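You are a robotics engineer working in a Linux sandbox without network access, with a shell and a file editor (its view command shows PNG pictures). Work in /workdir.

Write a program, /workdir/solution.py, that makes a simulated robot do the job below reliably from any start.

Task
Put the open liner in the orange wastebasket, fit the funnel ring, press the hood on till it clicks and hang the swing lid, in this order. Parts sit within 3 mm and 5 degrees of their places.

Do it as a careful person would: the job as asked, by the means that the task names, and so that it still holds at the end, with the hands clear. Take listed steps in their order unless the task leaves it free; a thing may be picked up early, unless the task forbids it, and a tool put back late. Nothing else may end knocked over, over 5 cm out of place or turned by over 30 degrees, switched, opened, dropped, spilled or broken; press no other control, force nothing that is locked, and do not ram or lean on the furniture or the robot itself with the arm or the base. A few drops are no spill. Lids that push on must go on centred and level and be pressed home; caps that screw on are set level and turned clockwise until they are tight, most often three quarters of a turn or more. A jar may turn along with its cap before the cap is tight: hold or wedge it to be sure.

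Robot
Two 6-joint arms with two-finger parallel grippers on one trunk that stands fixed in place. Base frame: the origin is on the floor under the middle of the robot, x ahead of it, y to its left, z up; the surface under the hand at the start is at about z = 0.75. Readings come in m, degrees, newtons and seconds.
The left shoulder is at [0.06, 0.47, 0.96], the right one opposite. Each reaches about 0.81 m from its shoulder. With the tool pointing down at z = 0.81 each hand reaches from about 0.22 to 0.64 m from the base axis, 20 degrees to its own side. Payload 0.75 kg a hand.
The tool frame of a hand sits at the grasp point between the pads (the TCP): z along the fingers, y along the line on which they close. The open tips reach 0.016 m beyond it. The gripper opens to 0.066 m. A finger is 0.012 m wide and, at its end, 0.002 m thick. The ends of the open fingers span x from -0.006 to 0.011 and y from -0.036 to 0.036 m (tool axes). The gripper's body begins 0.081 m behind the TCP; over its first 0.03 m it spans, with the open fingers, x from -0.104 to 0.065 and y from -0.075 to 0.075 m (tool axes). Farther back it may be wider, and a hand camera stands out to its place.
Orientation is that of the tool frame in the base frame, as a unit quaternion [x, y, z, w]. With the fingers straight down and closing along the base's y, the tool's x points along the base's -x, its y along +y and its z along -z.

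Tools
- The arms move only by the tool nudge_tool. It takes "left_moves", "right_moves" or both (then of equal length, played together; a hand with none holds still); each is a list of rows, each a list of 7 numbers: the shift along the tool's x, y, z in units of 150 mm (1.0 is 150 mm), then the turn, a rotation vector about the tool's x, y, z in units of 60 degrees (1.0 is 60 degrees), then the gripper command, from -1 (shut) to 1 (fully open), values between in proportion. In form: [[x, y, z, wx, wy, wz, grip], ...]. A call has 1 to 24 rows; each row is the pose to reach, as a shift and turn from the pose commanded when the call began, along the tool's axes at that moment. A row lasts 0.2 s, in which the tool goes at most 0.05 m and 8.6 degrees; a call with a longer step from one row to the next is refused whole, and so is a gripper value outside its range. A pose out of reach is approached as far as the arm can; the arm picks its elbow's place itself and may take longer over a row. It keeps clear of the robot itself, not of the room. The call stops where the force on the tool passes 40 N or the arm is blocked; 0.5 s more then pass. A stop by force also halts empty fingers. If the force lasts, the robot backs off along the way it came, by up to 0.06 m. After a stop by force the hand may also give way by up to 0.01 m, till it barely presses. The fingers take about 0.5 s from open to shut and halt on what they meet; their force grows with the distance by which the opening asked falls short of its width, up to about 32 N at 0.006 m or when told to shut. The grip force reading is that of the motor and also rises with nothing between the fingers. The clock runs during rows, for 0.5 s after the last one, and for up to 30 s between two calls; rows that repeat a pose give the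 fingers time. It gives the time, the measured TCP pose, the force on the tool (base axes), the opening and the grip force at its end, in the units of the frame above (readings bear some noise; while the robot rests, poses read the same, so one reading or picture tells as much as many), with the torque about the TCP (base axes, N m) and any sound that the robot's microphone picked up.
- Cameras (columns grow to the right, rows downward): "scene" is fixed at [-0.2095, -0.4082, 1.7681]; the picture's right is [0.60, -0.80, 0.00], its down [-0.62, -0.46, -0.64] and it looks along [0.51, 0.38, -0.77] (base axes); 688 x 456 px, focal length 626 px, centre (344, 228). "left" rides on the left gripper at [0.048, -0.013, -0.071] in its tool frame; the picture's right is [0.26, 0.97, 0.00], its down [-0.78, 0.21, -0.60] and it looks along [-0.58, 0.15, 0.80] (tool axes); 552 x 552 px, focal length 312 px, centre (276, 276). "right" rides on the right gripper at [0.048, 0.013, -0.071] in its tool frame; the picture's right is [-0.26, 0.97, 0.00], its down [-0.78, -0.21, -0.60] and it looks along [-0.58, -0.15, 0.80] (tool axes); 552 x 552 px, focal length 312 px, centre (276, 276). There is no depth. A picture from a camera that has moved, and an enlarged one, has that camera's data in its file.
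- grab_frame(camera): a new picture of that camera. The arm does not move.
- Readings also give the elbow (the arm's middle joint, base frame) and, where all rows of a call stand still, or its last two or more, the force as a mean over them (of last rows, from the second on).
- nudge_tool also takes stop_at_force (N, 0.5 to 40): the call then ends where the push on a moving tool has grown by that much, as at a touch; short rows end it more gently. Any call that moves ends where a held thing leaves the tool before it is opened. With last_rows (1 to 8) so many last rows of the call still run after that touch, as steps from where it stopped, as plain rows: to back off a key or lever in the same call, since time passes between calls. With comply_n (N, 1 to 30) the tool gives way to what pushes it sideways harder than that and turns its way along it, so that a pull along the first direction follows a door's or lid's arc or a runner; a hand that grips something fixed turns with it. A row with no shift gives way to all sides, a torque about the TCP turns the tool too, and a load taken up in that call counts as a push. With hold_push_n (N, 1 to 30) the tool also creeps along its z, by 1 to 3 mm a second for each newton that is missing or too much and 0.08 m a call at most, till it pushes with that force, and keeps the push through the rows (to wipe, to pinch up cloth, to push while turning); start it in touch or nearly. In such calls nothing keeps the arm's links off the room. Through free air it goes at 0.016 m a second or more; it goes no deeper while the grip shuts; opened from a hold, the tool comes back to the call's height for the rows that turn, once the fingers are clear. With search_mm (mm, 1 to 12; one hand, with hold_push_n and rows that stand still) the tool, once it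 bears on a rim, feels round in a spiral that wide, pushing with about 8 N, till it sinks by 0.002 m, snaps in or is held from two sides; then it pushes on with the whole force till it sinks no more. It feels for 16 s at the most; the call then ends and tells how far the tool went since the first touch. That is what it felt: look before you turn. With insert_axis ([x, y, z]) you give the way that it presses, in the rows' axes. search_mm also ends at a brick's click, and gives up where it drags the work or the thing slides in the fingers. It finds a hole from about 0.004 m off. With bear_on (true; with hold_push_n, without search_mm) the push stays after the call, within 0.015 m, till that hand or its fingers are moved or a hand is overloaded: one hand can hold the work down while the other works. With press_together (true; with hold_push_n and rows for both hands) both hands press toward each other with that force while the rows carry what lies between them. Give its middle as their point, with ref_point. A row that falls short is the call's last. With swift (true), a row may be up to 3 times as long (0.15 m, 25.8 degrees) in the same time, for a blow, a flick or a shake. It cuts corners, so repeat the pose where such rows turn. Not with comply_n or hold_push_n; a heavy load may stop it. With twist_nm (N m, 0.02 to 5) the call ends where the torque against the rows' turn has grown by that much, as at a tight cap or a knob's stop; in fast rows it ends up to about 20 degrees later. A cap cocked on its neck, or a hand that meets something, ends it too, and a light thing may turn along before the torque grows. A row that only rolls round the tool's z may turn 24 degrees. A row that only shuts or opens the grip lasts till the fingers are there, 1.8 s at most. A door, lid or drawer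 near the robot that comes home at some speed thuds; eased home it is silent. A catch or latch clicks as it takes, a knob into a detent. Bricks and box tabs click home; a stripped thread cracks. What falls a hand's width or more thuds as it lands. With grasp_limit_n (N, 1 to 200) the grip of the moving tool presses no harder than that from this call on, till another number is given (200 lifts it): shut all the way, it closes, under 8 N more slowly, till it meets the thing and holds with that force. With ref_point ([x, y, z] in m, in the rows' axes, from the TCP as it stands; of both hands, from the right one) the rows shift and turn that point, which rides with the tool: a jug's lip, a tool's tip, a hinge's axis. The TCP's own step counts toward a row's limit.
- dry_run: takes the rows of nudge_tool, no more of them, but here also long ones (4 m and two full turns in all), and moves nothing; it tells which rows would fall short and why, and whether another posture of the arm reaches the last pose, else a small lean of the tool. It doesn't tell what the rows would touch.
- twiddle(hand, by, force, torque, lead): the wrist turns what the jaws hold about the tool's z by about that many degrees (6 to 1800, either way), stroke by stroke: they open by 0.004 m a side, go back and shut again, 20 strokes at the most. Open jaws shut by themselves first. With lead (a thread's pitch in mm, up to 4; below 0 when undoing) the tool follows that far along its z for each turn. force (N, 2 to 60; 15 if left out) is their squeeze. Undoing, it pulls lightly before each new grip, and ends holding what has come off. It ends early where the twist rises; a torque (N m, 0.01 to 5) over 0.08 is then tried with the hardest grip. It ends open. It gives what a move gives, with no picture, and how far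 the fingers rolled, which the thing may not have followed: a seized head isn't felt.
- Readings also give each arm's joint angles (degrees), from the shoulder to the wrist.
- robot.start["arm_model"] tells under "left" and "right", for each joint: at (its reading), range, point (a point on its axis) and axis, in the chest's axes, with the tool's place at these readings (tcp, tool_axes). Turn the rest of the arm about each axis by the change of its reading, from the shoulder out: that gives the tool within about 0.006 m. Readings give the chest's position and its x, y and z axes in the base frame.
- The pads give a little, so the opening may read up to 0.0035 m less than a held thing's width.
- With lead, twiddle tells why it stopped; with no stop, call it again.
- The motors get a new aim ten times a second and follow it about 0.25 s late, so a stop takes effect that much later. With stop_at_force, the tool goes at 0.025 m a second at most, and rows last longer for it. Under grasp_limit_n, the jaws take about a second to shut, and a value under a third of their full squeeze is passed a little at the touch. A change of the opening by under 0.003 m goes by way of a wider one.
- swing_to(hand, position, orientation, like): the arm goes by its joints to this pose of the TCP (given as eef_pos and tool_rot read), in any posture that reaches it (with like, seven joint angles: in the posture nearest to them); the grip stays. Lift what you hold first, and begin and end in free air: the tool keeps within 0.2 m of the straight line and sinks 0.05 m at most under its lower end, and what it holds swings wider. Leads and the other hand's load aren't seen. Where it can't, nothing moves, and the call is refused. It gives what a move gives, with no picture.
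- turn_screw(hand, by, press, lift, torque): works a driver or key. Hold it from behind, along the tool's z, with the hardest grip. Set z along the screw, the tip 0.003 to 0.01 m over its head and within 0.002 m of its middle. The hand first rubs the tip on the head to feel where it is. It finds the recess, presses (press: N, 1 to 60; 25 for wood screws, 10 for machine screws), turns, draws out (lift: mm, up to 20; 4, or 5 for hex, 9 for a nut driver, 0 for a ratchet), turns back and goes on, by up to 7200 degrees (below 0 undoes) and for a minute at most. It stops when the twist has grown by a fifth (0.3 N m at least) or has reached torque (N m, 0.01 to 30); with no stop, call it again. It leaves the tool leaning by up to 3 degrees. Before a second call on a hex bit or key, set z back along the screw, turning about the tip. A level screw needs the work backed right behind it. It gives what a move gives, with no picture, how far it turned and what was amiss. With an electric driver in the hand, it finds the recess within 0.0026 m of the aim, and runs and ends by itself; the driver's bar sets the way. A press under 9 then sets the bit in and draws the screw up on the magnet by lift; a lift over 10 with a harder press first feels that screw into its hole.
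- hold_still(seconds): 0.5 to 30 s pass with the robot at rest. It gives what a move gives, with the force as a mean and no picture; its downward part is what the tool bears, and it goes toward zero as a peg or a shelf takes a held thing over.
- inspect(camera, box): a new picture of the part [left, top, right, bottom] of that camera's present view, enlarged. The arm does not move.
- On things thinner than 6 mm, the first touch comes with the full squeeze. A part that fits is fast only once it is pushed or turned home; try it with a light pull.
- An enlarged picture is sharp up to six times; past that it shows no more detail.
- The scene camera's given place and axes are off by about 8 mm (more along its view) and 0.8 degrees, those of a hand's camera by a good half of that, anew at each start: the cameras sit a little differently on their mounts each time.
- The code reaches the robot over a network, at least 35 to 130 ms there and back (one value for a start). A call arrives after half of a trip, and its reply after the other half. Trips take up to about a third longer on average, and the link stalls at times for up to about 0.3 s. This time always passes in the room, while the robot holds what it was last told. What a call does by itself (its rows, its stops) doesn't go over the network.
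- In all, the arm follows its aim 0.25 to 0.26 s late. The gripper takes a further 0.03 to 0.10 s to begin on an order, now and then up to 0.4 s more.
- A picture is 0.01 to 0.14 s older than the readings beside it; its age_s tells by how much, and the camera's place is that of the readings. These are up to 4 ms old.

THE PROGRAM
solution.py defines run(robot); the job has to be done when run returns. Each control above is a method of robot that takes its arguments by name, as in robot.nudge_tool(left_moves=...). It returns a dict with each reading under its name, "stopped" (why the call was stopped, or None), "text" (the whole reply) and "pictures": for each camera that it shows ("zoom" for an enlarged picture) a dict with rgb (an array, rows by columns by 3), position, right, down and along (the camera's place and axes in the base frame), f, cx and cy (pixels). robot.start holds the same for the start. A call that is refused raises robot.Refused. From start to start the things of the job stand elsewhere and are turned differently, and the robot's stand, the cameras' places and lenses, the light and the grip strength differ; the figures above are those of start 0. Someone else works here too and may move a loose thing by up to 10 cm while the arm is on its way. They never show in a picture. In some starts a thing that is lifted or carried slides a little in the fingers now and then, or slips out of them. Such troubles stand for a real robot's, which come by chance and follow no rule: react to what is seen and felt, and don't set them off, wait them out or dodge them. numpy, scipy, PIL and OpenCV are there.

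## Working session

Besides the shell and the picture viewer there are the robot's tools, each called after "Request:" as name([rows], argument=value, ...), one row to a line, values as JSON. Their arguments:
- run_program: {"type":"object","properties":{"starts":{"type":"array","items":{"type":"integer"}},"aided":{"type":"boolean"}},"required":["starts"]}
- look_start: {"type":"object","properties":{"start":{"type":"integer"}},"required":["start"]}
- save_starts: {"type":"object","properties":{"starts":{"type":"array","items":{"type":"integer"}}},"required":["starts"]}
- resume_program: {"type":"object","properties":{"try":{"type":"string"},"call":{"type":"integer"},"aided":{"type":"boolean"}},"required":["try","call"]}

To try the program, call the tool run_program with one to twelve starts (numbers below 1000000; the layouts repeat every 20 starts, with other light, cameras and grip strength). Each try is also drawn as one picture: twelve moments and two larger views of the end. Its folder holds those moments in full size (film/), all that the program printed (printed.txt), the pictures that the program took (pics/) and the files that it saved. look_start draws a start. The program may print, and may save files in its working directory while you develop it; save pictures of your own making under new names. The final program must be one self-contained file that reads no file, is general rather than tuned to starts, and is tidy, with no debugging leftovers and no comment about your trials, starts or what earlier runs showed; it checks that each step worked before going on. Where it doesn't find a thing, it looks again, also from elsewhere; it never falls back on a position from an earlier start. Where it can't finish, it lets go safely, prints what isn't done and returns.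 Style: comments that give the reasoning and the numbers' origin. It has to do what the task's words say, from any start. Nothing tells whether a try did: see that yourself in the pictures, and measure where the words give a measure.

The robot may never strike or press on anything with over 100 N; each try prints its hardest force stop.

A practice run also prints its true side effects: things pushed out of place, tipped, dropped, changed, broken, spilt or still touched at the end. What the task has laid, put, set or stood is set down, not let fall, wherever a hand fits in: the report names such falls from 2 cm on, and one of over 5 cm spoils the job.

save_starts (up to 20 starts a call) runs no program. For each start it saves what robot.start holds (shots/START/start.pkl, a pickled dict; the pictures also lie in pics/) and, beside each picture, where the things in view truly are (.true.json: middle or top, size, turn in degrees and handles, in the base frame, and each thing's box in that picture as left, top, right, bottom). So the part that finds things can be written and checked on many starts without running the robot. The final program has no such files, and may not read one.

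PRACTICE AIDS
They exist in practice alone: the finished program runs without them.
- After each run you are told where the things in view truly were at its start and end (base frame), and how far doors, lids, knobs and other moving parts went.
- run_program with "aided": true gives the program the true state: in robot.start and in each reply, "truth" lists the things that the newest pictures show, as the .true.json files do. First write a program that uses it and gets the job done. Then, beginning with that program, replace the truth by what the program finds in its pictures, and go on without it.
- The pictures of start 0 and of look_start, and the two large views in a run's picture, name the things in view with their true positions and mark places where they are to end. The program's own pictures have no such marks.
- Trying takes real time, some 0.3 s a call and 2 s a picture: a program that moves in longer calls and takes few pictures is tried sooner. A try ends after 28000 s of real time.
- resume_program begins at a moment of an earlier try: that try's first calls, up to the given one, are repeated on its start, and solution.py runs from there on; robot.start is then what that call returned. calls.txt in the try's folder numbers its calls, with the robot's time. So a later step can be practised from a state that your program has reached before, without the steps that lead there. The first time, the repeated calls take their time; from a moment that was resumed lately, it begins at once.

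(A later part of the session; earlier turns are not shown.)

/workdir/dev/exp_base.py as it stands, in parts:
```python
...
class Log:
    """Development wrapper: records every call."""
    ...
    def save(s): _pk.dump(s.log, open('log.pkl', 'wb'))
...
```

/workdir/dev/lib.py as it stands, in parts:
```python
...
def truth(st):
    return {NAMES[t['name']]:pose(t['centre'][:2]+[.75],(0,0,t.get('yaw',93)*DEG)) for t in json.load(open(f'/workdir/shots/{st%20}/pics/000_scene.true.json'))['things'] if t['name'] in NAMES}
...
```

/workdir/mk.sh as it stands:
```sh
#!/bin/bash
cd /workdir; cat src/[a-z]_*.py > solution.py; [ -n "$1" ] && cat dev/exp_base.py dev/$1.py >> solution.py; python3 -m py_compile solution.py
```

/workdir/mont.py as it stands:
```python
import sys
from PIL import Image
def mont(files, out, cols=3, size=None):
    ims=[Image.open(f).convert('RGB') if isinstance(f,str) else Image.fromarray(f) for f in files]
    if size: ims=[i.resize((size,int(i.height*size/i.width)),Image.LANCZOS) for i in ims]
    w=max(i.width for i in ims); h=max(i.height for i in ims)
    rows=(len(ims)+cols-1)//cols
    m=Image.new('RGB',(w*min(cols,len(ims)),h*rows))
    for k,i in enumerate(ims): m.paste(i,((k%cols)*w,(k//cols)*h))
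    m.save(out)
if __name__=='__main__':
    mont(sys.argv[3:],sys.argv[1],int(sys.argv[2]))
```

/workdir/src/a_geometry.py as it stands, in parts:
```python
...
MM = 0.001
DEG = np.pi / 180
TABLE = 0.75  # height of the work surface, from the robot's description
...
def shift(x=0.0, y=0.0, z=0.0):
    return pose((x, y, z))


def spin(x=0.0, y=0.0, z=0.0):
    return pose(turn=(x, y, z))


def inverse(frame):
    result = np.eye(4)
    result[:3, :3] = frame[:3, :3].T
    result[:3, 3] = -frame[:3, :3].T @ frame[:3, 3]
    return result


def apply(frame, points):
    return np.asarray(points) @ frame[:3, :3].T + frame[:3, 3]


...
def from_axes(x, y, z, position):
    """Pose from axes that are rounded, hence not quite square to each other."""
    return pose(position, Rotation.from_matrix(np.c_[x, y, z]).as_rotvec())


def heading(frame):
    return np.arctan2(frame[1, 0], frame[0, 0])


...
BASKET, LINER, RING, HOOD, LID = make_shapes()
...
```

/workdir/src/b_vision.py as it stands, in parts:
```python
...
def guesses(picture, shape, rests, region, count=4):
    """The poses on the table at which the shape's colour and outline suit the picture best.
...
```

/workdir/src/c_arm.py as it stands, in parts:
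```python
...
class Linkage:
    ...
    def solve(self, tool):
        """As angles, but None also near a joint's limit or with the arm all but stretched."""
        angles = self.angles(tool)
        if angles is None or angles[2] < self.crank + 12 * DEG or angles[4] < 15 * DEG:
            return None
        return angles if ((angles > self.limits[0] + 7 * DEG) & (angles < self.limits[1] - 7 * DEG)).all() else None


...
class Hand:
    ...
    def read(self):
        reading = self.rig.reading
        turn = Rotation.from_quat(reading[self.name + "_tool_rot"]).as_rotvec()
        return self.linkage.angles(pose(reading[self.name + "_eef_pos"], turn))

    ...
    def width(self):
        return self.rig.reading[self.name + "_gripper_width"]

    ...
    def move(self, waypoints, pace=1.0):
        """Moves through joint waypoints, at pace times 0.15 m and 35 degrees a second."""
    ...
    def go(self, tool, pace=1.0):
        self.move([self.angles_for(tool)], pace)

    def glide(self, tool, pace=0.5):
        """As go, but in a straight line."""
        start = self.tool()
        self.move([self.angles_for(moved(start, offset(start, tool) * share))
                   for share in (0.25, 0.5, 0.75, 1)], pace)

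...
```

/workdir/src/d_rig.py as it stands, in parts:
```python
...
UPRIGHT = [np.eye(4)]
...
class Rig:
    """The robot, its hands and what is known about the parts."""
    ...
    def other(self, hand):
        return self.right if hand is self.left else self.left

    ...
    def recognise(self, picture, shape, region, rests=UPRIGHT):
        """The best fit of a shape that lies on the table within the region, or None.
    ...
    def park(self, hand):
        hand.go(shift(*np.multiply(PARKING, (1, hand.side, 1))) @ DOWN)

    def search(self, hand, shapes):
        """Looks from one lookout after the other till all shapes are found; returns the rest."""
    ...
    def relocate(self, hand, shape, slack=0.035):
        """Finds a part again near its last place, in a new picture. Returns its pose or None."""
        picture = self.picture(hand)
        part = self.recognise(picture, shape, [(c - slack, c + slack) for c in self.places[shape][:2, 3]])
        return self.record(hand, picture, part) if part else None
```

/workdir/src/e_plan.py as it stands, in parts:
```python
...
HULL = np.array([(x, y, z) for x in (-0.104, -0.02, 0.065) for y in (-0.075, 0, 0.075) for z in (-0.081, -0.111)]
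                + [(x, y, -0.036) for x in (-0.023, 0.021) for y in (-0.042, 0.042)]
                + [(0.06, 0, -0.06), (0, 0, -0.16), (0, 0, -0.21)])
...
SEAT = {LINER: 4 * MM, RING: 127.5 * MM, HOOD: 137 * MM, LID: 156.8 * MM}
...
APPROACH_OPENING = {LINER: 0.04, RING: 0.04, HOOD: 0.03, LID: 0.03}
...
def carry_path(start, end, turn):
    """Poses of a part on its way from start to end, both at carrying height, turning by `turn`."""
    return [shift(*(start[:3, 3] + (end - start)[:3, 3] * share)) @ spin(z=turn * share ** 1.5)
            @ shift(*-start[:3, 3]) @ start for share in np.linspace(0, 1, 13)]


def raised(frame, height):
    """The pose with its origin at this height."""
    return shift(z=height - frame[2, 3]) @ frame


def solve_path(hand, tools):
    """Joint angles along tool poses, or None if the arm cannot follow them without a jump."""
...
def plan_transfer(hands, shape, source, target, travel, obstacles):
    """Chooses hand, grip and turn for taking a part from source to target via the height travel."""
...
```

```bash
cd /workdir; cat src/b_vision.py
```

```text
# ---------------------------------------------------------------- pictures

def sample(image, pixels):
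    """Bilinear lookup; pixels has the shape (rows, columns, 2)."""
    return cv2.remap(image, pixels.astype(np.float32), None, cv2.INTER_LINEAR,
                     borderMode=cv2.BORDER_REPLICATE)


def soft_step(value, low, high):
    """-1 up to low, +1 from high on."""
    return np.clip(2 * (value - low) / (high - low) - 1, -1, 1)


class Body:
    """Something whose pose is estimated: a camera, or a part with its shape.

    `doubt` holds the standard deviations of the pose along and about its own axes.
    """

    def __init__(self, frame, doubt, shape=None):
        self.pose, self.doubt, self.shape = frame, np.array(doubt, float), shape


STANDING = (0.05, 0.05, 0.2 * MM, 0.1 * DEG, 0.1 * DEG, 0.5)  # free only on its support
FIXED = (0.01 * MM,) * 3 + (0.01 * DEG,) * 3


class Picture:
    """A picture, its camera, and the grippers (triangles in the camera's frame) that hide things."""

    def __init__(self, data, camera, screens=()):
        self.rgb, self.camera, self.screens = data["rgb"], camera, list(screens)
        self.focal = data["f"]
        self.centre = np.array([data["cx"], data["cy"]]) - 0.5  # pixel centres are whole numbers
        self.limit = np.array(self.rgb.shape[1::-1])
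        # The root evens out the noise and lifts edges in the dark parts.
        root = cv2.GaussianBlur(np.sqrt(self.rgb.astype(np.float32) / 255 + 0.01), (0, 0), 0.9)
        self.slope = [cv2.Sobel(root, cv2.CV_32F, *order) / 8 for order in ((1, 0), (0, 1))]
        self.noise = float(np.median(np.linalg.norm(self.slope[0], axis=2)))
        self.colours = {}

    def pixels(self, points):
        """Points of the camera's frame in the picture."""
        return self.centre + self.focal * points[..., :2] / np.maximum(points[..., 2:], 1 * MM)

    def paint(self, triangles, scale=1.0, corner=(0, 0), size=None):
        """Mask of triangles (camera frame), scaled and cut out from corner on."""
        size = np.ceil(self.limit * scale).astype(int) if size is None else size
        mask = np.zeros(size[::-1], np.uint8)
        corners = (self.pixels(triangles) + 0.5) * scale - 0.5 - corner
        for triangle in np.round(np.clip(corners, -1e5, 1e5) * 8).astype(np.int32):
            cv2.fillConvexPoly(mask, triangle, 1, shift=3)
        return mask

    def colour(self, name):
        """Map from -1 to 1 of how much a pixel looks like the named colour."""
        if not self.colours:
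            rgb = cv2.GaussianBlur(self.rgb.astype(np.float32), (0, 0), 1.2) + 4
            # The light's cast and strength come from the grey table: it fills most of the
            # picture's dull (chroma under 0.3) and not dark pixels.
            light = rgb.mean(2)
            dull = (np.ptp(rgb, axis=2) < 0.3 * rgb.max(2)) & (light > 0.6 * np.percentile(light, 85))
            rgb /= np.median(rgb[dull], 0) if dull.any() else light.mean()
            red, green, blue = rgb.transpose(2, 0, 1)
            light = rgb.mean(2)
            around = cv2.medianBlur(np.uint8(np.clip(light * 120, 0, 255)), 41) / np.float32(120)
            self.colours = {
                "orange": np.minimum(soft_step(np.log(red / green), 0.12, 0.4), soft_step(red, 0.2, 0.4)),
                "black": -soft_step(red, 0.25, 0.5),
                "slate": np.minimum(soft_step(np.log(blue / red), 0.03, 0.2), -soft_step(blue, 1.0, 1.3)),
                "white": np.minimum(soft_step(light / np.maximum(around, 0.85), 1.0, 1.2),
                                    -soft_step(np.abs(np.log(red / blue)), 0.2, 0.4))}
        return self.colours[name]

    def edges(self, body, others, reach):
        """Looks for the body's edges within reach pixels of where its pose puts them.

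        Returns the edge points that should show (body frame), the edges' normals in the
        picture, the pixels found, their weights (0: none found) and the contour flags.
        """
        shape, view = body.shape, inverse(self.camera.pose) @ body.pose
        index, contour = shape.visible(inverse(view)[:3, 3])
        points = apply(view, shape.points[index])
        pixels = self.pixels(points)
        shown = (points[:, 2] > 0.02) & ((pixels > 3) & (pixels < self.limit - 4)).all(1)
        for screen in self.screens + [apply(inverse(self.camera.pose) @ other.pose, other.shape.triangles)
                                      for other in others if other is not body]:
            shown[shown] = ~behind(screen, np.zeros(3), points[shown])
        index, contour, pixels = index[shown], contour[shown], pixels[shown]
        if not len(index):
            return np.zeros((0, 3)), pixels, pixels, np.zeros(0), contour
        along = unit(self.pixels(apply(view, shape.points[index] + 0.1 * MM * shape.along[index])) - pixels)
        normal = along[:, ::-1] * (-1, 1)
        steps = np.arange(-reach, reach + 0.25, 0.5)
        line = pixels[:, None] + normal[:, None] * steps[:, None]
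        # Three parallel lines are averaged, against the grain.
        slope = np.stack([sum(sample(s, line + k * along[:, None]) for k in (-2, 0, 2)) / 3
                          for s in self.slope], -1)
        strength, stray = (np.linalg.norm(dot(slope, way[:, None, None]), axis=2) for way in (normal, along))
        middle = strength[:, 1:-1]
        peak = ((middle > strength[:, :-2]) & (middle >= strength[:, 2:])
                & (middle > 2.5 * stray[:, 1:-1]) & (middle > 0.002 + 1.5 * self.noise))
        # An edge counts fully from a slope of 0.03 a pixel on; among those the nearest wins.
        merit = peak * np.minimum(middle / 0.03, 1) * np.exp(-2 * (steps[1:-1] / reach) ** 2)
        best, rows = merit.argmax(1) + 1, np.arange(len(index))
        a, b, c = (strength[rows, best + k] for k in (-1, 0, 1))
        distance = steps[best] + np.clip(0.25 * (a - c) / np.minimum(a - 2 * b + c, -1e-9), -0.5, 0.5)
        weight = (merit.max(1) > 0) * np.minimum(b / 0.03, 1)
        return shape.points[index], normal, pixels + normal * distance[:, None], weight, contour

    def support(self, body, others=()):
        """Share of the body's contour that an edge confirms, and how many points show."""
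        points, normal, found, weight, contour = self.edges(body, others, 3)
        miss = dot(self.pixels(apply(inverse(self.camera.pose) @ body.pose, points)) - found, normal)
        hits = (weight > 0) & (np.abs(miss) < 1.3 * max(1, self.focal / 450))
        return (hits[contour].mean() if contour.any() else 0.0), int(contour.sum())


def fit(pictures, parts, reaches=(12, 9, 6, 4, 3, 2.5)):
    """Moves cameras and parts, each as its doubt allows, till the parts' edges meet the pictures'.

    Gauss-Newton on the distances across the edges, with Cauchy weights against clutter.
    Each entry of reaches is one new search for the edges, that many pixels wide.
    """
    bodies = list({id(b): b for b in [p.camera for p in pictures] + list(parts)}.values())
    slot = {id(body): slice(6 * k, 6 * k + 6) for k, body in enumerate(bodies)}
    priors = [body.pose for body in bodies]
    stiffness = np.concatenate([body.doubt for body in bodies]) ** -2.0
    for reach in reaches:
        matches = [(picture, part, picture.edges(part, parts, reach)) for picture in pictures for part in parts]
        for _ in range(3):
            hessian = np.diag(stiffness)
            gradient = stiffness * np.concatenate([offset(a, b.pose) for a, b in zip(priors, bodies)])
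            for picture, part, (points, normal, found, weight, contour) in matches:
                view = inverse(picture.camera.pose) @ part.pose
                seen = apply(view, points)
                miss = dot(picture.pixels(seen) - found, normal)
                pull = np.c_[normal, -dot(normal, seen[:, :2]) / seen[:, 2]] * picture.focal / seen[:, 2:]
                own = pull @ view[:3, :3]
                jacobian = np.zeros((len(points), len(gradient)))
                jacobian[:, slot[id(picture.camera)]] = -np.c_[pull, np.cross(seen, pull)]
                jacobian[:, slot[id(part)]] = np.c_[own, np.cross(points, own)]
                # Neighbouring points err alike, so each counts as a reading good to 2 px only.
                trust = weight * np.where(contour, 1, 0.5) / (1 + (4 * miss / reach) ** 2) / 2 ** 2
                hessian += jacobian.T @ (jacobian * trust[:, None])
                gradient += jacobian.T @ (miss * trust)
            step = -np.linalg.solve(hessian, gradient)
            for body in bodies:
                body.pose = moved(body.pose, step[slot[id(body)]])


def guesses(picture, shape, rests, region, count=4):
    """The poses on the table at which the shape's colour and outline suit the picture best.

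    A mask of the shape, ringed by a band that should have another colour, is slid over
    the colour map at a third of the size. Perspective changes the mask, so it is drawn
    anew for each 7 cm cell of the region ((x0, x1), (y0, y1)) and each 15 degrees.
    """
    scale, margin, cell = 1 / 3, 150, 0.07
    colour = cv2.resize(picture.colour(shape.colour), None, fx=scale, fy=scale, interpolation=cv2.INTER_AREA)
    for screen in picture.screens:
        colour[picture.paint(screen, scale, size=np.array(colour.shape[::-1])) > 0] = 0
    colour = np.pad(colour, margin)
    to_camera, found = inverse(picture.camera.pose), []
    axes = [np.linspace(low + cell / 2, high - cell / 2, max(1, round((high - low) / cell)))
            for low, high in region]
    for (x, y), rest in itertools.product(itertools.product(*axes), rests):
        top = apply(shift(x, y, TABLE) @ rest, shape.painted.reshape(-1, 3))
        middle = apply(to_camera, np.array([x, y, top[:, 2].mean()]))
        spot = picture.pixels(middle)
        if middle[2] < 0.1 or (spot < 0).any() or (spot > picture.limit).any():
            continue
        slide = int(0.7 * cell * picture.focal * scale / middle[2]) + 1
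        for yaw in np.arange(0, 180 if rest[2, 2] ** 2 > 0.99 else 360, 15) * DEG:
            view = to_camera @ shift(x, y, TABLE) @ spin(z=yaw) @ rest
            pixels = picture.pixels(apply(view, shape.triangles.reshape(-1, 3))) * scale
            corner = np.floor(pixels.min(0)).astype(int) - 5
            size = np.ceil(pixels.max(0)).astype(int) + 5 - corner
            low, high = corner + margin - slide, corner + margin + size + slide
            if (low < 0).any() or (high > colour.shape[::-1]).any():
                continue
            window = colour[low[1]:high[1], low[0]:high[0]]
            if (window > 0).mean() < 0.03:
                break
            mask = picture.paint(apply(view, shape.painted), scale, corner, size)
            band = cv2.dilate(mask, np.ones((7, 7), np.uint8)) - mask
            score = cv2.matchTemplate(window, np.float32(mask / mask.sum() - band / band.sum()), cv2.TM_CCORR)
            _, best, _, at = cv2.minMaxLoc(score)
            ray = picture.camera.pose[:3, :3] @ np.r_[
                (spot + (np.array(at) - slide) / scale - picture.centre) / picture.focal, 1]
            eye = picture.camera.pose[:3, 3]
            place = eye + ray * (top[:, 2].mean() - eye[2]) / min(ray[2], -0.05)
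            found.append((best / 2, shift(place[0], place[1], TABLE) @ spin(z=yaw) @ rest))
    chosen = []
    for score, frame in sorted(found, key=lambda entry: -entry[0]):
        if score > 0.2 and len(chosen) < count and all(
                np.linalg.norm(frame[:3, 3] - other[:3, 3]) > 0.03 or abs(frame[:3, 0] @ other[:3, 0]) < 0.85
                or frame[:3, 2] @ other[:3, 2] < 0.85 for other in chosen):
            chosen.append(frame)
    return chosen


def colour_match(picture, part, others=()):
    """How well the part's colour fills its painted faces and ends at their border (up to 1)."""
    to_camera = inverse(picture.camera.pose)
    mask = picture.paint(apply(to_camera @ part.pose, part.shape.painted))
    band = cv2.dilate(mask, np.ones((13, 13), np.uint8)) - mask
    for screen in picture.screens + [apply(to_camera @ o.pose, o.shape.triangles) for o in others]:
        free = 1 - picture.paint(screen)
        mask, band = mask * free, band * free
    if not mask.any() or not band.any():
        return 0.0
    colour = picture.colour(part.shape.colour)
    return float(colour[mask > 0].mean() - colour[band > 0].mean()) / 2


def camera_mount(hand, data):
    """Pose in the tool frame of a hand's camera, corrected by where its open fingers show.

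    The camera sits some mm off its given place; the fingers are the reference that counts.
    data is a picture with fully open fingers; the nominal place is from the robot's description.
    """
    side = 1 if hand == "left" else -1
    nominal = from_axes((side * 0.2566, 0.9665, 0), (-0.7756, side * 0.206, -0.5968),
                        (-0.5768, side * 0.1529, 0.8025), (0.048, -side * 0.0125, -0.0715))
    picture = Picture(data, None)
    light = cv2.GaussianBlur(np.sqrt(picture.rgb.max(2).astype(np.float32) / 255), (0, 0), 1)
    points, along = [], []
    for finger, ((a, b), count) in itertools.product((1, -1), zip(FINGER_EDGES, (24, 8, 24))):
        points += list((np.linspace(a, b, count) + (0, 0.033, 0)) * (1, finger, 1))
        along += [(b - a) * (finger, 1, finger) / 100] * count
    points, along = np.array(points), np.array(along)

    def project(error, points=points):
        return picture.pixels(apply(inverse(shift(*error[:3]) @ nominal @ spin(*error[3:])), points))

    error = np.zeros(6)
    outward = unit(project(error, points + along) - project(error))[:, ::-1] * (-1, 1)
    grid = np.array(list(itertools.product(range(-12, 13), range(-10, 11), range(-12, 13, 2)))) * MM
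    pixels = project(error, points - grid[:, None])
    contrast = sample(light, pixels + 3 * outward) - sample(light, pixels - 3 * outward)
    error[:3] = grid[np.clip(contrast, -0.15, 0.15).mean(1).argmax()]
    stiffness = np.array((10 * MM,) * 3 + (0.7 * DEG,) * 3) ** -2.0
    for reach in (5, 3, 3):
        steps = np.arange(-reach, reach + 0.1, 0.25)
        line = project(error)[:, None] + outward[:, None] * steps[:, None]
        rise = sample(light, line + 0.75 * outward[:, None]) - sample(light, line - 0.75 * outward[:, None])
        miss = steps[rise.argmax(1)]
        trust = (rise.max(1) > 0.04) / (1 + (3 * miss / reach) ** 2)
        jacobian = np.array([dot(project(error + 1e-5 * e) - project(error), outward) / 1e-5 for e in np.eye(6)])
        error += np.linalg.solve(jacobian * trust @ jacobian.T + np.diag(stiffness),
                                 jacobian @ (trust * miss) - stiffness * error)
    confirmed = (rise.max(1) > 0.04) & (np.abs(miss) < 1.1)
    return shift(*error[:3]) @ nominal @ spin(*error[3:]), confirmed.reshape(2, -1).mean(1).min()
```

```bash
cd /workdir; cat src/c_arm.py src/d_rig.py
```

```text
# ---------------------------------------------------------------- arms

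class Linkage:
    """Kinematics of one arm, sized from robot.start["arm_model"].

    The six angles turn about z, y, y, z, y, z of an arm that points straight up at zero.
    """

    def __init__(self, start, hand):
        model = start["arm_model"][hand]
        chest = from_axes(*start["chest axes"], start["chest position"])
        joints = [0, 1, 3, 4, 5, 6]  # the model's third joint is a dummy without travel
        _, shoulder, elbow, _, wrist, _ = np.array(model["point"])[joints]
        self.base = chest @ shift(*shoulder)
        self.upper, self.fore, self.palm = np.linalg.norm(
            np.diff([shoulder, elbow, wrist, model["tcp"]], axis=0), axis=1)
        # The upper arm is cranked forward; the left arm counts its three rolls the other way.
        self.crank = np.arccos(unit(elbow - shoulder)[2]) - model["at"][1] * DEG
        mirror = np.sign(model["axis"][0][2])
        self.limits = np.sort(np.array(model["range"])[joints].T * (mirror, 1, 1, mirror, 1, mirror), 0) * DEG

    def frames(self, angles):
        """Frames after each of the six joints; the last one is the tool's."""
        a = angles
        steps = (spin(z=a[0]), spin(y=a[1]),
                 pose(self.upper * np.array([np.sin(self.crank), 0, np.cos(self.crank)]), (0, a[2], 0)),
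                 spin(z=a[3]), pose((0, 0, self.fore), (0, a[4], 0)), pose((0, 0, self.palm), (0, 0, a[5])))
        return list(itertools.accumulate(steps, np.matmul, initial=self.base))[1:]

    def tool(self, angles):
        return self.frames(angles)[-1]

    def angles(self, tool):
        """Joint angles with the elbow up and the wrist bent down, or None out of reach."""
        tool = inverse(self.base) @ tool
        x, y, z = tool[:3, 3] - self.palm * tool[:3, 2]
        bend = (x * x + y * y + z * z - self.upper ** 2 - self.fore ** 2) / (2 * self.upper * self.fore)
        if abs(bend) > 1.01:
            return None
        bend = np.arccos(np.clip(bend, -1, 1))
        waist = np.arctan2(y, x)
        lean = np.arctan2(np.hypot(x, y), z) - np.arctan2(self.fore * np.sin(bend), self.upper + self.fore * np.cos(bend))
        wrist = (spin(y=-lean - bend) @ spin(z=-waist) @ tool)[:3, :3]
        return np.array([waist, lean - self.crank, bend + self.crank, np.arctan2(wrist[1, 2], wrist[0, 2]),
                         np.arccos(np.clip(wrist[2, 2], -1, 1)), np.arctan2(wrist[2, 1], -wrist[2, 0])])

    def solve(self, tool):
        """As angles, but None also near a joint's limit or with the arm all but stretched."""
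        angles = self.angles(tool)
        if angles is None or angles[2] < self.crank + 12 * DEG or angles[4] < 15 * DEG:
            return None
        return angles if ((angles > self.limits[0] + 7 * DEG) & (angles < self.limits[1] - 7 * DEG)).all() else None


class Trouble(Exception):
    """A step did not work out; the text says how."""


# The joints stick and slip. One that has slid for a while rests behind its command by LAG
# (measured), repeatably to about 0.5 mm at the tool. RUN_UP is the travel that this takes.
LAG = np.array([0.35, 0.55, 0.45, 0.1, 0.1, 0.3]) * DEG
RUN_UP = np.array([1.0, 1.8, 1.5, 1.0, 1.0, 1.1]) * DEG
SAG = np.array([0, 0.3, 0, 0, 0, 0]) * DEG
FULL_OPENING = 0.066


class Hand:
    """One arm. All poses here are true ones: the readings are corrected by `error`."""

    def __init__(self, rig, name):
        self.rig, self.name = rig, name
        self.side = 1 if name == "left" else -1
        self.linkage = Linkage(rig.reading, name)
        self.error = np.zeros(6)  # true minus read joint angles, learnt from the pictures
        self.aim = self.read()  # joint angles last commanded
        self.opening = FULL_OPENING  # opening last commanded
        self.mount, self.mount_quality = camera_mount(name, rig.reading["pictures"][name])

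    def read(self):
        reading = self.rig.reading
        turn = Rotation.from_quat(reading[self.name + "_tool_rot"]).as_rotvec()
        return self.linkage.angles(pose(reading[self.name + "_eef_pos"], turn))

    def tool(self):
        return self.linkage.tool(self.read() + self.error)

    def width(self):
        return self.rig.reading[self.name + "_gripper_width"]

    def angles_for(self, tool):
        angles = self.linkage.angles(tool)
        if angles is None:
            raise Trouble(f"a pose is out of the {self.name} hand's reach")
        return angles - self.error

    def play(self, rows, **options):
        """Sends joint angles as rows of tool poses. Returns why the robot stopped, or None."""
        units = np.repeat([0.15, 60 * DEG], 3)
        for k in range(0, len(rows), 24):
            origin = self.linkage.tool(self.aim)
            moves = [[*map(float, offset(origin, self.linkage.tool(row)) / units),
                      2 * float(self.opening) / FULL_OPENING - 1] for row in rows[k:k + 24]]
            self.rig.reading = self.rig.robot.nudge_tool(**{self.name + "_moves": moves}, **options)
            self.aim = np.array(rows[k:k + 24][-1])
            # After a stop, or a row that fell short, the robot's command is where the tool is.
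            short = np.abs(self.aim - self.read()).max() > 6 * DEG
            if self.rig.reading["stopped"] or short:
                self.aim = self.read()
                return self.rig.reading["stopped"] or "fell short"
        return None

    def move(self, waypoints, pace=1.0):
        """Moves through joint waypoints, at pace times 0.15 m and 35 degrees a second."""
        corners = np.array([self.aim, *waypoints])
        path = np.concatenate([corners[:1]] + [np.linspace(a, b, 9)[1:] for a, b in zip(corners, corners[1:])])
        tools = [self.linkage.tool(angles) for angles in path]
        steps = np.array([offset(a, b) for a, b in zip(tools, tools[1:])]).reshape(-1, 2, 3)
        clock = np.r_[0, np.cumsum((np.linalg.norm(steps, axis=2) / (0.03, 7 * DEG)).max(1) / pace + 1e-6)]
        ticks = np.linspace(0, clock[-1], int(clock[-1]) + 2)[1:]
        stopped = self.play(np.array([np.interp(ticks, clock, joint) for joint in path.T]).T)
        if stopped:
            raise Trouble(f"the {self.name} arm was stopped: {stopped}")

    def go(self, tool, pace=1.0):
        self.move([self.angles_for(tool)], pace)

    def glide(self, tool, pace=0.5):
        """As go, but in a straight line."""
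        start = self.tool()
        self.move([self.angles_for(moved(start, offset(start, tool) * share))
                   for share in (0.25, 0.5, 0.75, 1)], pace)

    def grip(self, opening, **options):
        self.opening = opening
        self.play([self.aim] * 3, **options)

    def approach(self, tool, way):
        """Plans a landing from the direction `way`: the run-up and the expected lag."""
        run_up = self.angles_for(shift(*way) @ tool) - self.angles_for(tool)
        signs = np.where(run_up < 0, -1, 1)
        return signs * np.maximum(np.abs(run_up), RUN_UP), -signs * LAG - SAG

    def land(self, tool, approach, tolerance, tries):
        """Runs up to the pose, again with the lag corrected till it is within tolerance.

        Height counts half, because a lowering follows. The lag is learnt in place.
        """
        run_up, lag = approach
        goal = self.angles_for(tool)
        for attempt in range(tries):
            if np.abs(self.aim - goal).max() > 2 * np.abs(run_up).max():
                self.move([goal + lag + run_up], 0.6)
            start, top = self.aim, goal + lag + run_up
            rows = [(start + top) / 2, top] + [goal + lag + run_up * s for s in (1, 0.8, 0.6, 0.4, 0.2, 0, 0)]
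            stopped = self.play(rows)
            if stopped:
                raise Trouble(f"the {self.name} arm was stopped: {stopped}")
            lag += np.clip(goal - self.read(), -DEG, DEG) * (1 if attempt == 0 else 0.5)
            if np.linalg.norm((self.tool() - tool)[:3, 3] * (1, 1, 0.5)) < tolerance:
                break


# ---------------------------------------------------------------- seeing with the hands

DOWN = spin(y=np.pi)  # fingers down, closing along y
UPRIGHT = [np.eye(4)]
WORK_AREA = ((0.14, 0.7), (-0.77, 0.63))
# Tool places (left hand; mirrored for the right) from which the table is searched: high, and
# on the robot's side of the clutter at the back. The hand's camera looks ahead of the tool.
LOOKOUTS = [(0.34, 0.26, 1.16), (0.36, 0.45, 1.16), (0.42, 0.22, 1.1), (0.25, 0.2, 1.16),
            (0.26, 0.5, 1.16), (0.32, 0.08, 1.08)]
PARKING = (0.24, 0.45, 1.14)
UNCALIBRATED = (0.01,) * 3 + (3 * DEG,) * 3
CALIBRATED = (4 * MM,) * 3 + (1.2 * DEG,) * 3


class Rig:
    """The robot, its hands and what is known about the parts."""

    def __init__(self, robot):
        self.robot, self.reading = robot, robot.start
        self.hands = [Hand(self, name) for name in HANDS]
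        self.left, self.right = self.hands
        self.places = {}  # shape -> pose where it was last seen
        self.sightings = []  # (hand, read joint angles, number of the place, part in the tool frame)
        self.spots = []  # for each number: x, y and yaw of a place where a part stood
        self.spot_of = {}  # shape -> number

    def other(self, hand):
        return self.right if hand is self.left else self.left

    def picture(self, hand, around=None, radius=0.11):
        """A new picture of the hand's camera, enlarged to a ball around a point if one is given."""
        camera = hand.tool() @ hand.mount
        if around is None:
            data = self.robot.grab_frame(camera=hand.name)["pictures"][hand.name]
            if hand.mount_quality < 0.9 and hand.width() > FULL_OPENING - 0.6 * MM:
                hand.mount, hand.mount_quality = max(
                    (hand.mount, hand.mount_quality), camera_mount(hand.name, data), key=lambda m: m[1])
                camera = hand.tool() @ hand.mount
        else:
            lens = self.robot.start["pictures"][hand.name]
            size = len(lens["rgb"])
            x, y, z = apply(inverse(camera), around)
            half = int(np.clip(1.1 * lens["f"] * radius / z, 70, size / 2))
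            u, v = np.clip(np.array([x, y]) * lens["f"] / z + size / 2, half, size - half).astype(int).tolist()
            data = self.robot.inspect(camera=hand.name, box=[u - half, v - half, u + half, v + half])["pictures"]["zoom"]
        known = sum(sighting[0] is hand for sighting in self.sightings) > 2
        return Picture(data, Body(camera, CALIBRATED if known else UNCALIBRATED),
                       [apply(inverse(camera) @ h.tool(), gripper_surface(h.width())) for h in self.hands])

    def calibrate(self):
        """Fits the joints' errors and the parts' places to all sightings so far.

        Constant joint offsets explain the readings' error to about 1 mm and 0.3 degrees.
        """
        spread = np.tile([0.4, 0.8, 0.8, 2.5, 2.5, 2.5], 2) * DEG

        def misfit(values):
            errors, spots = values[:12].reshape(2, 6), values[12:].reshape(-1, 3)
            return np.concatenate([values[:12] / spread] + [
                offset(shift(*spots[number, :2], TABLE) @ spin(z=spots[number, 2]),
                       hand.linkage.tool(angles + errors[self.hands.index(hand)]) @ seen)
                / np.repeat([1.5 * MM, 0.6 * DEG], 3) for hand, angles, number, seen in self.sightings[-16:]])

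        values = np.concatenate([hand.error for hand in self.hands] + self.spots)
        values = least_squares(misfit, values, loss="soft_l1", f_scale=1.5, x_scale=0.01, max_nfev=4).x
        self.left.error, self.right.error = values[:12].reshape(2, 6)
        self.spots = list(values[12:].reshape(-1, 3))

    def record(self, hand, picture, part):
        """Learns from a part that stands upright on the table; returns its pose as this hand sees it."""
        seen = hand.mount @ inverse(picture.camera.pose) @ part.pose
        number = self.spot_of.get(part.shape)
        x, y, yaw = (np.inf, 0, 0) if number is None else self.spots[number]
        if np.cos(heading(part.pose) - yaw) < 0:
            seen = seen @ spin(z=np.pi)  # all parts look the same after half a turn
        if np.hypot(part.pose[0, 3] - x, part.pose[1, 3] - y) > 5 * picture.camera.doubt[0]:
            number = self.spot_of[part.shape] = len(self.spots)
            self.spots.append(np.r_[part.pose[:2, 3], heading(hand.tool() @ seen)])
        self.sightings.append((hand, hand.read(), number, seen))
        self.calibrate()
        picture.camera.pose = hand.tool() @ hand.mount
        self.places[part.shape] = hand.tool() @ seen
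        return self.places[part.shape]

    def recognise(self, picture, shape, region, rests=UPRIGHT):
        """The best fit of a shape that lies on the table within the region, or None.

        The picture's camera is left at the pose that goes with this fit.
        """
        camera, best = picture.camera.pose, (0, None, picture.camera.pose)
        for guess in guesses(picture, shape, rests, region):
            picture.camera.pose, part = camera, Body(guess, STANDING, shape)
            fit([picture], [part])
            (support, count), colour = picture.support(part), colour_match(picture, part)
            if support > 0.6 and colour > 0.35 and count > 120 and support + colour > best[0]:
                best = (support + colour, part, picture.camera.pose)
        picture.camera.pose = best[2]
        return best[1]

    def park(self, hand):
        hand.go(shift(*np.multiply(PARKING, (1, hand.side, 1))) @ DOWN)

    def search(self, hand, shapes):
        """Looks from one lookout after the other till all shapes are found; returns the rest."""
        missing = list(shapes)
        for x, y, z in LOOKOUTS:
            if not missing:
                break
            hand.go(shift(x, hand.side * y, z) @ DOWN)
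            picture = self.picture(hand)
            for shape in list(missing):
                part = self.recognise(picture, shape, WORK_AREA)
                if part:
                    self.record(hand, picture, part)
                    missing.remove(shape)
        return missing

    def relocate(self, hand, shape, slack=0.035):
        """Finds a part again near its last place, in a new picture. Returns its pose or None."""
        picture = self.picture(hand)
        part = self.recognise(picture, shape, [(c - slack, c + slack) for c in self.places[shape][:2, 3]])
        return self.record(hand, picture, part) if part else None
```

```bash
cd /workdir; cat src/e_plan.py dev/exp_base.py dev/lib.py
```

```text
# ---------------------------------------------------------------- choosing grips and views

TIP = shift(3 * MM, 0, 16 * MM)  # middle of the fingers' end in the tool frame
# Points on the gripper's hull: the body as the robot's description gives it, camera and wrist.
HULL = np.array([(x, y, z) for x in (-0.104, -0.02, 0.065) for y in (-0.075, 0, 0.075) for z in (-0.081, -0.111)]
                + [(x, y, -0.036) for x in (-0.023, 0.021) for y in (-0.042, 0.042)]
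                + [(0.06, 0, -0.06), (0, 0, -0.16), (0, 0, -0.21)])
# Heights of the parts' feet in the finished basket: its floor is 4 mm thick, the ring's 2.5 mm
# flange lies on the 150 mm rim, the hood's plate on the flange, and the pins in the notches.
SEAT = {LINER: 4 * MM, RING: 127.5 * MM, HOOD: 137 * MM, LID: 156.8 * MM}
# Where the fingers' end goes on each part, and the direction in which the fingers close there.
PINCHES = {LINER: [((0, 46.5, 117), 90), ((59, 0, 117), 0)],
           RING: [((0, 55, 17), 90), ((67.5, 0, 17), 0)],
           HOOD: [((61.7, 0, 30), 0)],
           LID: [((0, 0, 32.5), 90)]}
APPROACH_OPENING = {LINER: 0.04, RING: 0.04, HOOD: 0.03, LID: 0.03}


def grips(shape):
    """Tool poses in the part's frame, with their leans. A lean keeps the pads flat on the wall."""
    for (point, closing), half, flip, lean in itertools.product(
            PINCHES[shape], (0, np.pi), (0, np.pi), np.arange(-50, 51, 10) * DEG):
        yield (spin(z=half) @ shift(*np.multiply(point, MM)) @ spin(z=(closing - 90) * DEG + flip)
               @ DOWN @ spin(y=lean) @ inverse(TIP)), abs(lean)


def clearance(points, shape, frame):
    """Least distance of points from the box round a part."""
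    local = apply(inverse(frame), points) - (0, 0, shape.size[2] / 2)
    return np.linalg.norm(np.maximum(np.abs(local) - shape.size * (1, 1, 0.5), 0), axis=1).min()


def carry_path(start, end, turn):
    """Poses of a part on its way from start to end, both at carrying height, turning by `turn`."""
    return [shift(*(start[:3, 3] + (end - start)[:3, 3] * share)) @ spin(z=turn * share ** 1.5)
            @ shift(*-start[:3, 3]) @ start for share in np.linspace(0, 1, 13)]


def raised(frame, height):
    """The pose with its origin at this height."""
    return shift(z=height - frame[2, 3]) @ frame


def solve_path(hand, tools):
    """Joint angles along tool poses, or None if the arm cannot follow them without a jump."""
    path = []
    for tool in tools:
        path.append(hand.linkage.solve(tool))
        if path[-1] is None or np.abs(path[-1] - path[-2:][0]).max() > 60 * DEG:
            return None


def plan_transfer(hands, shape, source, target, travel, obstacles):
    """Chooses hand, grip and turn for taking a part from source to target via the height travel."""
    options = []
    for hand, (grip, lean) in itertools.product(hands, grips(shape)):
        pick = source @ grip
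        ends = [hand.linkage.solve(tool) for tool in (pick, raised(source, travel) @ grip)]
        if any(angles is None for angles in ends):
            continue
        hull = apply(pick, HULL)
        room = min([hull[:, 2].min() - TABLE] + [clearance(hull, *obstacle) for obstacle in obstacles.items()])
        # The clutter is behind the parts, so the hand should not jut out beyond its part.
        jut = hull[:, 0].max() - apply(source, shape.triangles.reshape(-1, 3))[:, 0].max()
        for half in (0, np.pi):
            goal = target @ spin(z=half)
            over = hand.linkage.solve(raised(goal, travel) @ grip)
            if over is None or room < 8 * MM:
                continue
            stretch = min(angles[2] for angles in ends + [over])
            turn = (heading(goal) - heading(source) + np.pi) % (2 * np.pi) - np.pi
            cost = ((lean / (20 * DEG)) ** 2 + max(0, 45 * DEG - stretch) / (15 * DEG) + max(0, jut + 0.01) / 0.012
                    + max(0, 0.03 - room) / 0.007)
            options += [(cost + abs(way) / (150 * DEG), hand, grip, goal, way)
                        for way in (turn, turn - np.copysign(2 * np.pi, turn))]
    for cost, hand, grip, goal, turn in sorted(options, key=lambda option: option[0]):
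        path = [source] + carry_path(raised(source, travel), raised(goal, travel), turn) + [goal]
        if solve_path(hand, [frame @ grip for frame in path]) is not None:
            return hand, grip, goal, turn, cost
    return None

import pickle as _pk
class Log:
    """Development wrapper: records every call."""
    def __init__(s, robot):
        s._r = robot; s.start = robot.start; s.Refused = robot.Refused; s.log = [('start', {}, robot.start)]
    def __getattr__(s, name):
        def call(**kw):
            r = getattr(s._r, name)(**kw); s.log.append((name, kw, r)); return r
        return call
    def save(s): _pk.dump(s.log, open('log.pkl', 'wb'))
def toolT(s,h): return pose(s[h+'_eef_pos'],Rotation.from_quat(s[h+'_tool_rot']).as_rotvec())
import glob,sys,pickle,json
sys.path.insert(0,'/workdir')
exec(compile(''.join(open(f).read() for f in sorted(glob.glob('/workdir/src/[a-z]_*.py'))),'core','exec'))
from mont import mont
NAMES={'funnel ring':RING,'swing lid':LID,'basket hood':HOOD,'orange wastebasket':BASKET,'open liner':LINER}
def truth(st):
    return {NAMES[t['name']]:pose(t['centre'][:2]+[.75],(0,0,t.get('yaw',93)*DEG)) for t in json.load(open(f'/workdir/shots/{st%20}/pics/000_scene.true.json'))['things'] if t['name'] in NAMES}
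def toolT(s,h): return pose(s[h+'_eef_pos'],Rotation.from_quat(s[h+'_tool_rot']).as_rotvec())
def draw(pic,parts,z=1,gamma=.75,screens=False):
    im=np.uint8(255*(pic.rgb/255)**gamma)
    if screens:
        for s in pic.screens:
            cv2.drawContours(im,cv2.findContours(pic.paint(s),cv2.RETR_LIST,cv2.CHAIN_APPROX_NONE)[0],-1,(255,0,255),1)
    if z!=1: im=cv2.resize(im,None,fx=z,fy=z,interpolation=cv2.INTER_CUBIC if z>1 else cv2.INTER_AREA)
    for b in parts:
        P,n,f,w,c=pic.edges(b,parts,3)
        U=pic.pixels(apply(inverse(pic.camera.pose)@b.pose,P))
        for u,ww,m in zip(U,w,dot(U-f,n)):
            u=np.round((u+.5)*z-.5).astype(int); im[u[1]:u[1]+1+(z>1),u[0]:u[0]+1+(z>1)]=(0,255,0) if ww>0 and abs(m)<1.3 else (0,160,255)
    return im
```

View /workdir/start0/pics/000_scene.png

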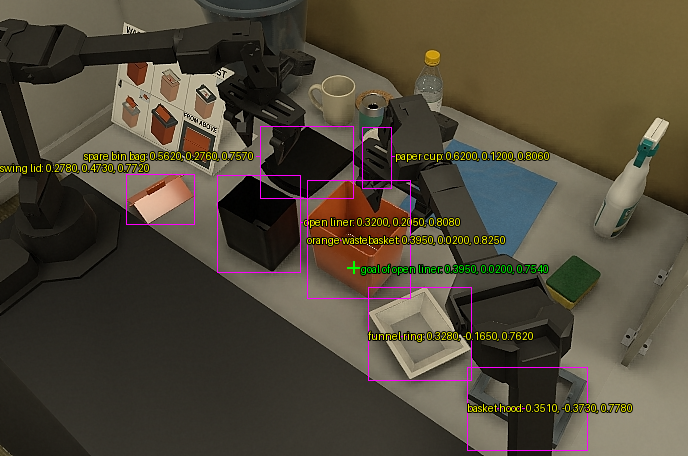

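```bash
cd /workdir; ls runs runs/007*; cat shots/0/pics/000_scene.true.json | head -c 3500; echo; cat dev/exp3.py; cd dev; python3 -c "
from lib import *
for s in range(20):
    t=truth(s)
    print(s,' '.join('%s(%.2f,%.2f,%4.0f)'%(k.name[:4],v[0,3],v[1,3],heading(v)/DEG) for k,v in sorted(t.items(),key=lambda e:e[0].name)))
"
```

```text
runs:
002_start7
003_start14
003_start16
004_start0
004_start1
004_start4
004_start9
005_start0
005_start9
006_start1
006_start11
007_start1
007_start12

runs/007_start1:
calls.txt
film
film.png
log.pkl
pics
printed.txt
solution.py

runs/007_start12:
calls.txt
film
film.png
log.pkl
pics
printed.txt
solution.py
{"time_s": 0.0, "things": [{"name": "open liner", "centre": [0.32, 0.205, 0.808], "corners": [[0.368, 0.149, 0.75], [0.362, 0.265, 0.75], [0.272, 0.261, 0.79], [0.278, 0.145, 0.75]], "top_z": 0.882, "box": [217, 175, 300, 272]}, {"name": "desk bin", "top": [0.395, 0.02, 0.754], "size": [0.13, 0.105], "yaw": -90.0}, {"name": "funnel ring", "centre": [0.328, -0.165, 0.762], "size": [0.15, 0.125, 0.025], "yaw": 64.0, "tilt": 0, "foot_top_z": [0.75, 0.775], "box": [368, 287, 471, 380]}, {"name": "swing lid", "centre": [0.278, 0.473, 0.772], "size": [0.136, 0.092, 0.044], "yaw": -10.0, "tilt": 0, "foot_top_z": [0.75, 0.794], "handles": [[0.278, 0.473, 0.788]], "box": [126, 174, 194, 224]}, {"name": "basket hood", "centre": [0.351, -0.373, 0.778], "size": [0.158, 0.133, 0.057], "yaw": -87.0, "tilt": 0, "foot_top_z": [0.75, 0.807], "box": [467, 367, 587, 450]}, {"name": "orange wastebasket", "centre": [0.395, 0.02, 0.825], "size": [0.15, 0.125, 0.15], "yaw": -90.0, "tilt": 0, "foot_top_z": [0.75, 0.9], "box": [307, 180, 410, 298]}, {"name": "paper cup", "centre": [0.62, 0.12, 0.806], "size": [0.09, 0.088, 0.112], "yaw": -90.0, "tilt":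 0, "foot_top_z": [0.75, 0.862], "box": [362, 127, 391, 188]}, {"name": "spare bin bag", "centre": [0.562, 0.276, 0.757], "corners": [[0.64, 0.341, 0.76], [0.493, 0.349, 0.75], [0.486, 0.219, 0.751], [0.633, 0.211, 0.76]], "top_z": 0.766, "box": [260, 126, 353, 198]}]}
def run(robot):
    robot = Log(robot)
    try: main(robot)
    finally: robot.save()
def main(robot):
    np.set_printoptions(suppress=True, linewidth=200)
    st = {'r': robot.start}
    K = {h: Linkage(robot.start, h) for h in HANDS}
    cmd = {h: K[h].angles(toolT(robot.start,h)) for h in HANDS}
    def play(h, path):
        ref = K[h].tool(cmd[h])
        st['r'] = robot.nudge_tool(**{h+'_moves': [list(offset(ref, K[h].tool(a))/([.15]*3+[60*DEG]*3))+[1] for a in path]})
        cmd[h] = path[-1].copy(); return toolT(st['r'],h)
    def go(h, b):
        a = cmd[h]; path = list(np.linspace(a,b,41)[1:]); play(h,path[:20]); return play(h,path[20:])
    D = spin(y=np.pi)
    go('left', K['left'].angles(shift(.25,.62,1.12)@D))
    h = 'right'; rng = np.random.default_rng(0)
    for goal in (shift(.4,-.2,.95)@D, shift(.47,-.12,.95)@spin(x=.35)@spin(z=1)@D):
        b0 = K[h].angles(goal); go(h, K[h].angles(shift(z=.05)@goal)); go(h, b0); print((b0/DEG).round())
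        run_up = np.array([1.5,-2.5,-2,1.5,-1.5,1.5])*DEG
        band = np.array([.3,-.5,-.4,.1,-.1,.3])*DEG
        for name, prof in (('fast',[.5,1,1,0,0]),('med',[.5,1,1,.66,.33,0,0]),('slow',[.5,1,1,.8,.6,.4,.2,0,0]),('relax',[.5,1,1,.66,.33,0,0,0,0])):
            E = []; F = []
            for i in range(10):
                g = shift(*rng.normal(0,1.5*MM,3))@goal; b = K[h].angles(g)
                T = play(h, [b+run_up*u for u in prof]+([b+band] if name=='relax' else []))
                E.append((T-g)[:3,3]/MM)
                if name=='relax':
                    T1 = play(h,[b+band]*5)
                    T2 = play(h,[b+band+np.array([0,u,0,0,0,0])*DEG for u in (.4,.8,1.2,1.6)])
                    F.append(np.r_[(T1-T)[:3,3],(T2-T1)[:3,3]]/MM)
            print(name, np.mean(E,0).round(2), np.std(E,0).round(2))
        print('rest, descent', np.mean(F,0).round(2), np.std(F,0).round(2))
0 funn(0.33,-0.17,  64) hood(0.35,-0.37, -87) line(0.32,0.20,  93) swin(0.28,0.47, -10) wast(0.40,0.02, -90)
1 funn(0.39,-0.17,  -1) hood(0.47,-0.35, 171) line(0.37,0.20,  93) swin(0.34,0.35, -95) wast(0.40,0.03, 124)
2 funn(0.41,-0.25,-119) hood(0.41,-0.47,  66) line(0.37,0.15,  93) swin(0.41,0.29,  -8) wast(0.45,-0.03, -90)
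3 funn(0.55,-0.32,  -2) hood(0.50,-0.54, -53) line(0.47,0.06,  93) swin(0.43,0.31,  95) wast(0.48,-0.10, 159)
4 funn(0.37,-0.23, 178) hood(0.38,-0.40, -19) line(0.37,0.10,  93) swin(0.34,0.30,  94) wast(0.43,-0.07, 178)
5 funn(0.53,-0.30, -60) hood(0.44,-0.50,  81) line(0.42,0.10,  93) swin(0.40,0.28, -82) wast(0.46,-0.07, 132)
6 funn(0.48,-0.19, -83) hood(0.49,-0.40,  76) line(0.47,0.20,  93) swin(0.44,0.43,  96) wast(0.57,0.01, 111)
7 funn(0.52,-0.34, 138) hood(0.49,-0.61,  20) line(0.42,0.06,  93) swin(0.37,0.27, -91) wast(0.39,-0.10, -88)
8 funn(0.44,-0.17,  22) hood(0.38,-0.37,  31) line(0.32,0.20,  93) swin(0.30,0.33,-179) wast(0.42,0.03,-112)
9 funn(0.42,-0.16,  89) hood(0.44,-0.41,   9) line(0.37,0.20,  93) swin(0.35,0.40, 107) wast(0.42,0.02, -14)
10 funn(0.46,-0.23, 160) hood(0.39,-0.42, 166) line(0.37,0.15,  93) swin(0.34,0.30, -84) wast(0.38,-0.00, 149)
11 funn(0.47,-0.16,   5) hood(0.43,-0.33, -89) line(0.42,0.20,  93) swin(0.37,0.48, -87) wast(0.40,0.05, 104)
12 funn(0.42,-0.30,  24) hood(0.41,-0.54, 146) line(0.37,0.10,  93) swin(0.31,0.30, -21) wast(0.34,-0.09,  11)
13 funn(0.41,-0.35,-143) hood(0.40,-0.57, 159) line(0.37,0.06,  93) swin(0.36,0.17,   2) wast(0.40,-0.10,-169)
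14 funn(0.47,-0.24,-111) hood(0.50,-0.48, -88) line(0.42,0.20,  93) swin(0.37,0.39, -86) wast(0.45,0.01,  12)
15 funn(0.42,-0.29, 178) hood(0.46,-0.52,  55) line(0.37,0.10,  93) swin(0.33,0.31, -96) wast(0.40,-0.10, 166)
16 funn(0.38,-0.21, 166) hood(0.36,-0.39,   6) line(0.32,0.20,  93) swin(0.30,0.32,   1) wast(0.32,0.03,  56)
17 funn(0.44,-0.15,-106) hood(0.50,-0.44, 111) line(0.42,0.20,  93) swin(0.39,0.34,  -1) wast(0.50,0.05,  20)
18 funn(0.44,-0.25,-113) hood(0.45,-0.46,-177) line(0.42,0.10,  93) swin(0.39,0.25, -82) wast(0.49,-0.04, 165)
19 funn(0.34,-0.28, -39) hood(0.33,-0.54, 121) line(0.32,0.10,  93) swin(0.27,0.29, 110) wast(0.34,-0.06,-104)
```

```bash
cd /workdir; python3 - <<'EOF'
import re
s=open('src/d_rig.py').read()
s=s.replace('''    def recognise(self, picture, shape, region, rests=UPRIGHT):
        """The best fit of a shape that lies on the table within the region, or None.
''','''    def recognise(self, picture, shape, region, rests=UPRIGHT, expected=()):
        """The best fit of a shape that lies on the table within the region, or None.
''').replace("for guess in guesses(picture, shape, rests, region):","for guess in [*expected, *guesses(picture, shape, rests, region)]:")
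s=s.replace('''        part = self.recognise(picture, shape, [(c - slack, c + slack) for c in self.places[shape][:2, 3]])
''','''        last = self.places[shape]
        part = self.recognise(picture, shape, [(c - slack, c + slack) for c in last[:2, 3]],
                              expected=[shift(*last[:2, 3], TABLE) @ spin(z=heading(last))])
''')
open('src/d_rig.py','w').write(s)
s=open('src/e_plan.py').read()
s+='''

def arm_points(hand, angles):
    """Points on the gripper's hull and along the forearm."""
    frames = hand.linkage.frames(angles)
    return np.concatenate([apply(frames[5], HULL), apply(frames[5], [(0, -0.036, 0.016), (0, 0.036, 0.016)]),
                           np.linspace(frames[2][:3, 3], frames[4][:3, 3], 6)])


def viewpoints(hand, target, busy):
    """Tool poses from which the hand's camera sees the target point, clear of the busy points.

    Yields the pose and the unit vector from the target to the camera. The target shows 18 degrees
    above the picture's middle, where the fingers do not hide it.
    """
    for azimuth, elevation, distance in itertools.product(np.arange(0, 360, 12) * DEG, np.array([38, 48, 58]) * DEG,
                                                          (0.27, 0.32)):
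        frame = shift(*target) @ spin(z=azimuth) @ spin(y=-elevation) @ shift(x=distance)
        camera = frame @ from_axes((0, 1, 0), (0, 0, -1), (-1, 0, 0), (0, 0, 0)) @ spin(x=-18 * DEG)
        tool = camera @ inverse(hand.mount)
        angles = hand.linkage.solve(tool)
        if angles is not None and np.abs(angles[3]) < 100 * DEG:
            points = arm_points(hand, angles)
            # Behind the basket stand tall things; in front of it nothing is higher than 0.97 m.
            if (points[:, 2].min() > 0.985 and points[:, 0].max() < target[0] + 0.02
                    and np.linalg.norm(points[:, None] - busy, axis=2).min() > 0.085):
                yield tool, frame[:3, 0]
'''
open('src/e_plan.py','w').write(s)
EOF
cat > dev/exp4.py <<'EOF'
import time
def run(robot):
    robot = Log(robot)
    try: main(robot)
    finally: robot.save()
def show(name,T): print(name, (T[:3,3]/MM).round(1), (Rotation.from_matrix(T[:3,:3]).as_euler('xyz')/DEG).round(1))
def tru(rig):
    for t in rig.reading.get('truth',[]):
        if t['name'] in ('open liner','funnel ring','basket hood','swing lid','orange wastebasket'):
            print('   truth',t['name'],t['centre'],t.get('yaw'),t.get('tilt'),t.get('corners',''),t.get('top_z',''))
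def main(robot):
    np.set_printoptions(suppress=True, linewidth=200)
    t0=time.process_time()
    rig = Rig(robot)
    rig.park(rig.right)
    print(rig.search(rig.left,[BASKET,LINER,LID]), time.process_time()-t0)
    rig.park(rig.left)
    print(rig.search(rig.right,[BASKET,RING,HOOD]), time.process_time()-t0)
    rig.park(rig.right)
    for k,v in rig.places.items(): show(k.name,v)
    print(rig.left.error/DEG, rig.right.error/DEG)
    shape=LINER
    target=rig.places[BASKET]@shift(z=SEAT[shape])
    hand,grip,goal,turn,cost=plan_transfer(rig.hands,shape,rig.places[shape],target,.93,{k:v for k,v in rig.places.items() if k is not shape})
    print(hand.name,cost,turn/DEG); show('grip',grip)
    src=rig.places[shape]
    hand.opening=APPROACH_OPENING[shape]
    hand.go(raised(src,.93)@grip)
    for h in (.10,.04):
        hand.glide(shift(z=h)@src@grip)
        p=rig.relocate(hand,shape)
        if p is not None:
            if p[:3,0]@src[:3,0]<0: p=p@spin(z=np.pi)
            src=p; show('seen',src)
        else: print('not seen')
    hand.glide(src@grip)
    show('at',hand.tool()); show('want',src@grip)
    hand.grip(0); print('width',hand.width(), rig.reading[hand.name+'_grasp_force'])
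    inhand=inverse(hand.tool())@src
    obs=rig.other(hand)
    path=solve_path(hand,[f@grip for f in carry_path(raised(src,.93),raised(goal,.93),turn)])
    hand.glide(raised(src,.93)@grip)
    robot.grab_frame(camera='scene'); robot.grab_frame(camera=hand.name)
    hand.move(path-hand.error,.6)
    V=list(viewpoints(obs,apply(goal,(0,0,.18)),arm_points(hand,path[-1])))
    print(len(V),'views')
    tool=min(V,key=lambda v:v[1][2]+.3*v[1][0])[0]
    obs.go(tool)
    for cam in ('scene','left','right'): robot.grab_frame(camera=cam)
    hand.grip(0); tru(rig)
    for z in (.89,.84,.79,.757):
        hand.glide(raised(goal,z)@grip,.3); print(z,hand.tool()[:3,3],rig.reading[hand.name+'_contact_force'])
        robot.grab_frame(camera=obs.name)
    hand.grip(.012)
    robot.grab_frame(camera=obs.name)
    hand.glide(raised(goal,.86)@grip,.3)
    hand.grip(.066)
    for cam in ('left','right'): robot.grab_frame(camera=cam)
    hand.grip(.066); tru(rig)
EOF
./mk.sh exp4
```

```text
(no output)
```

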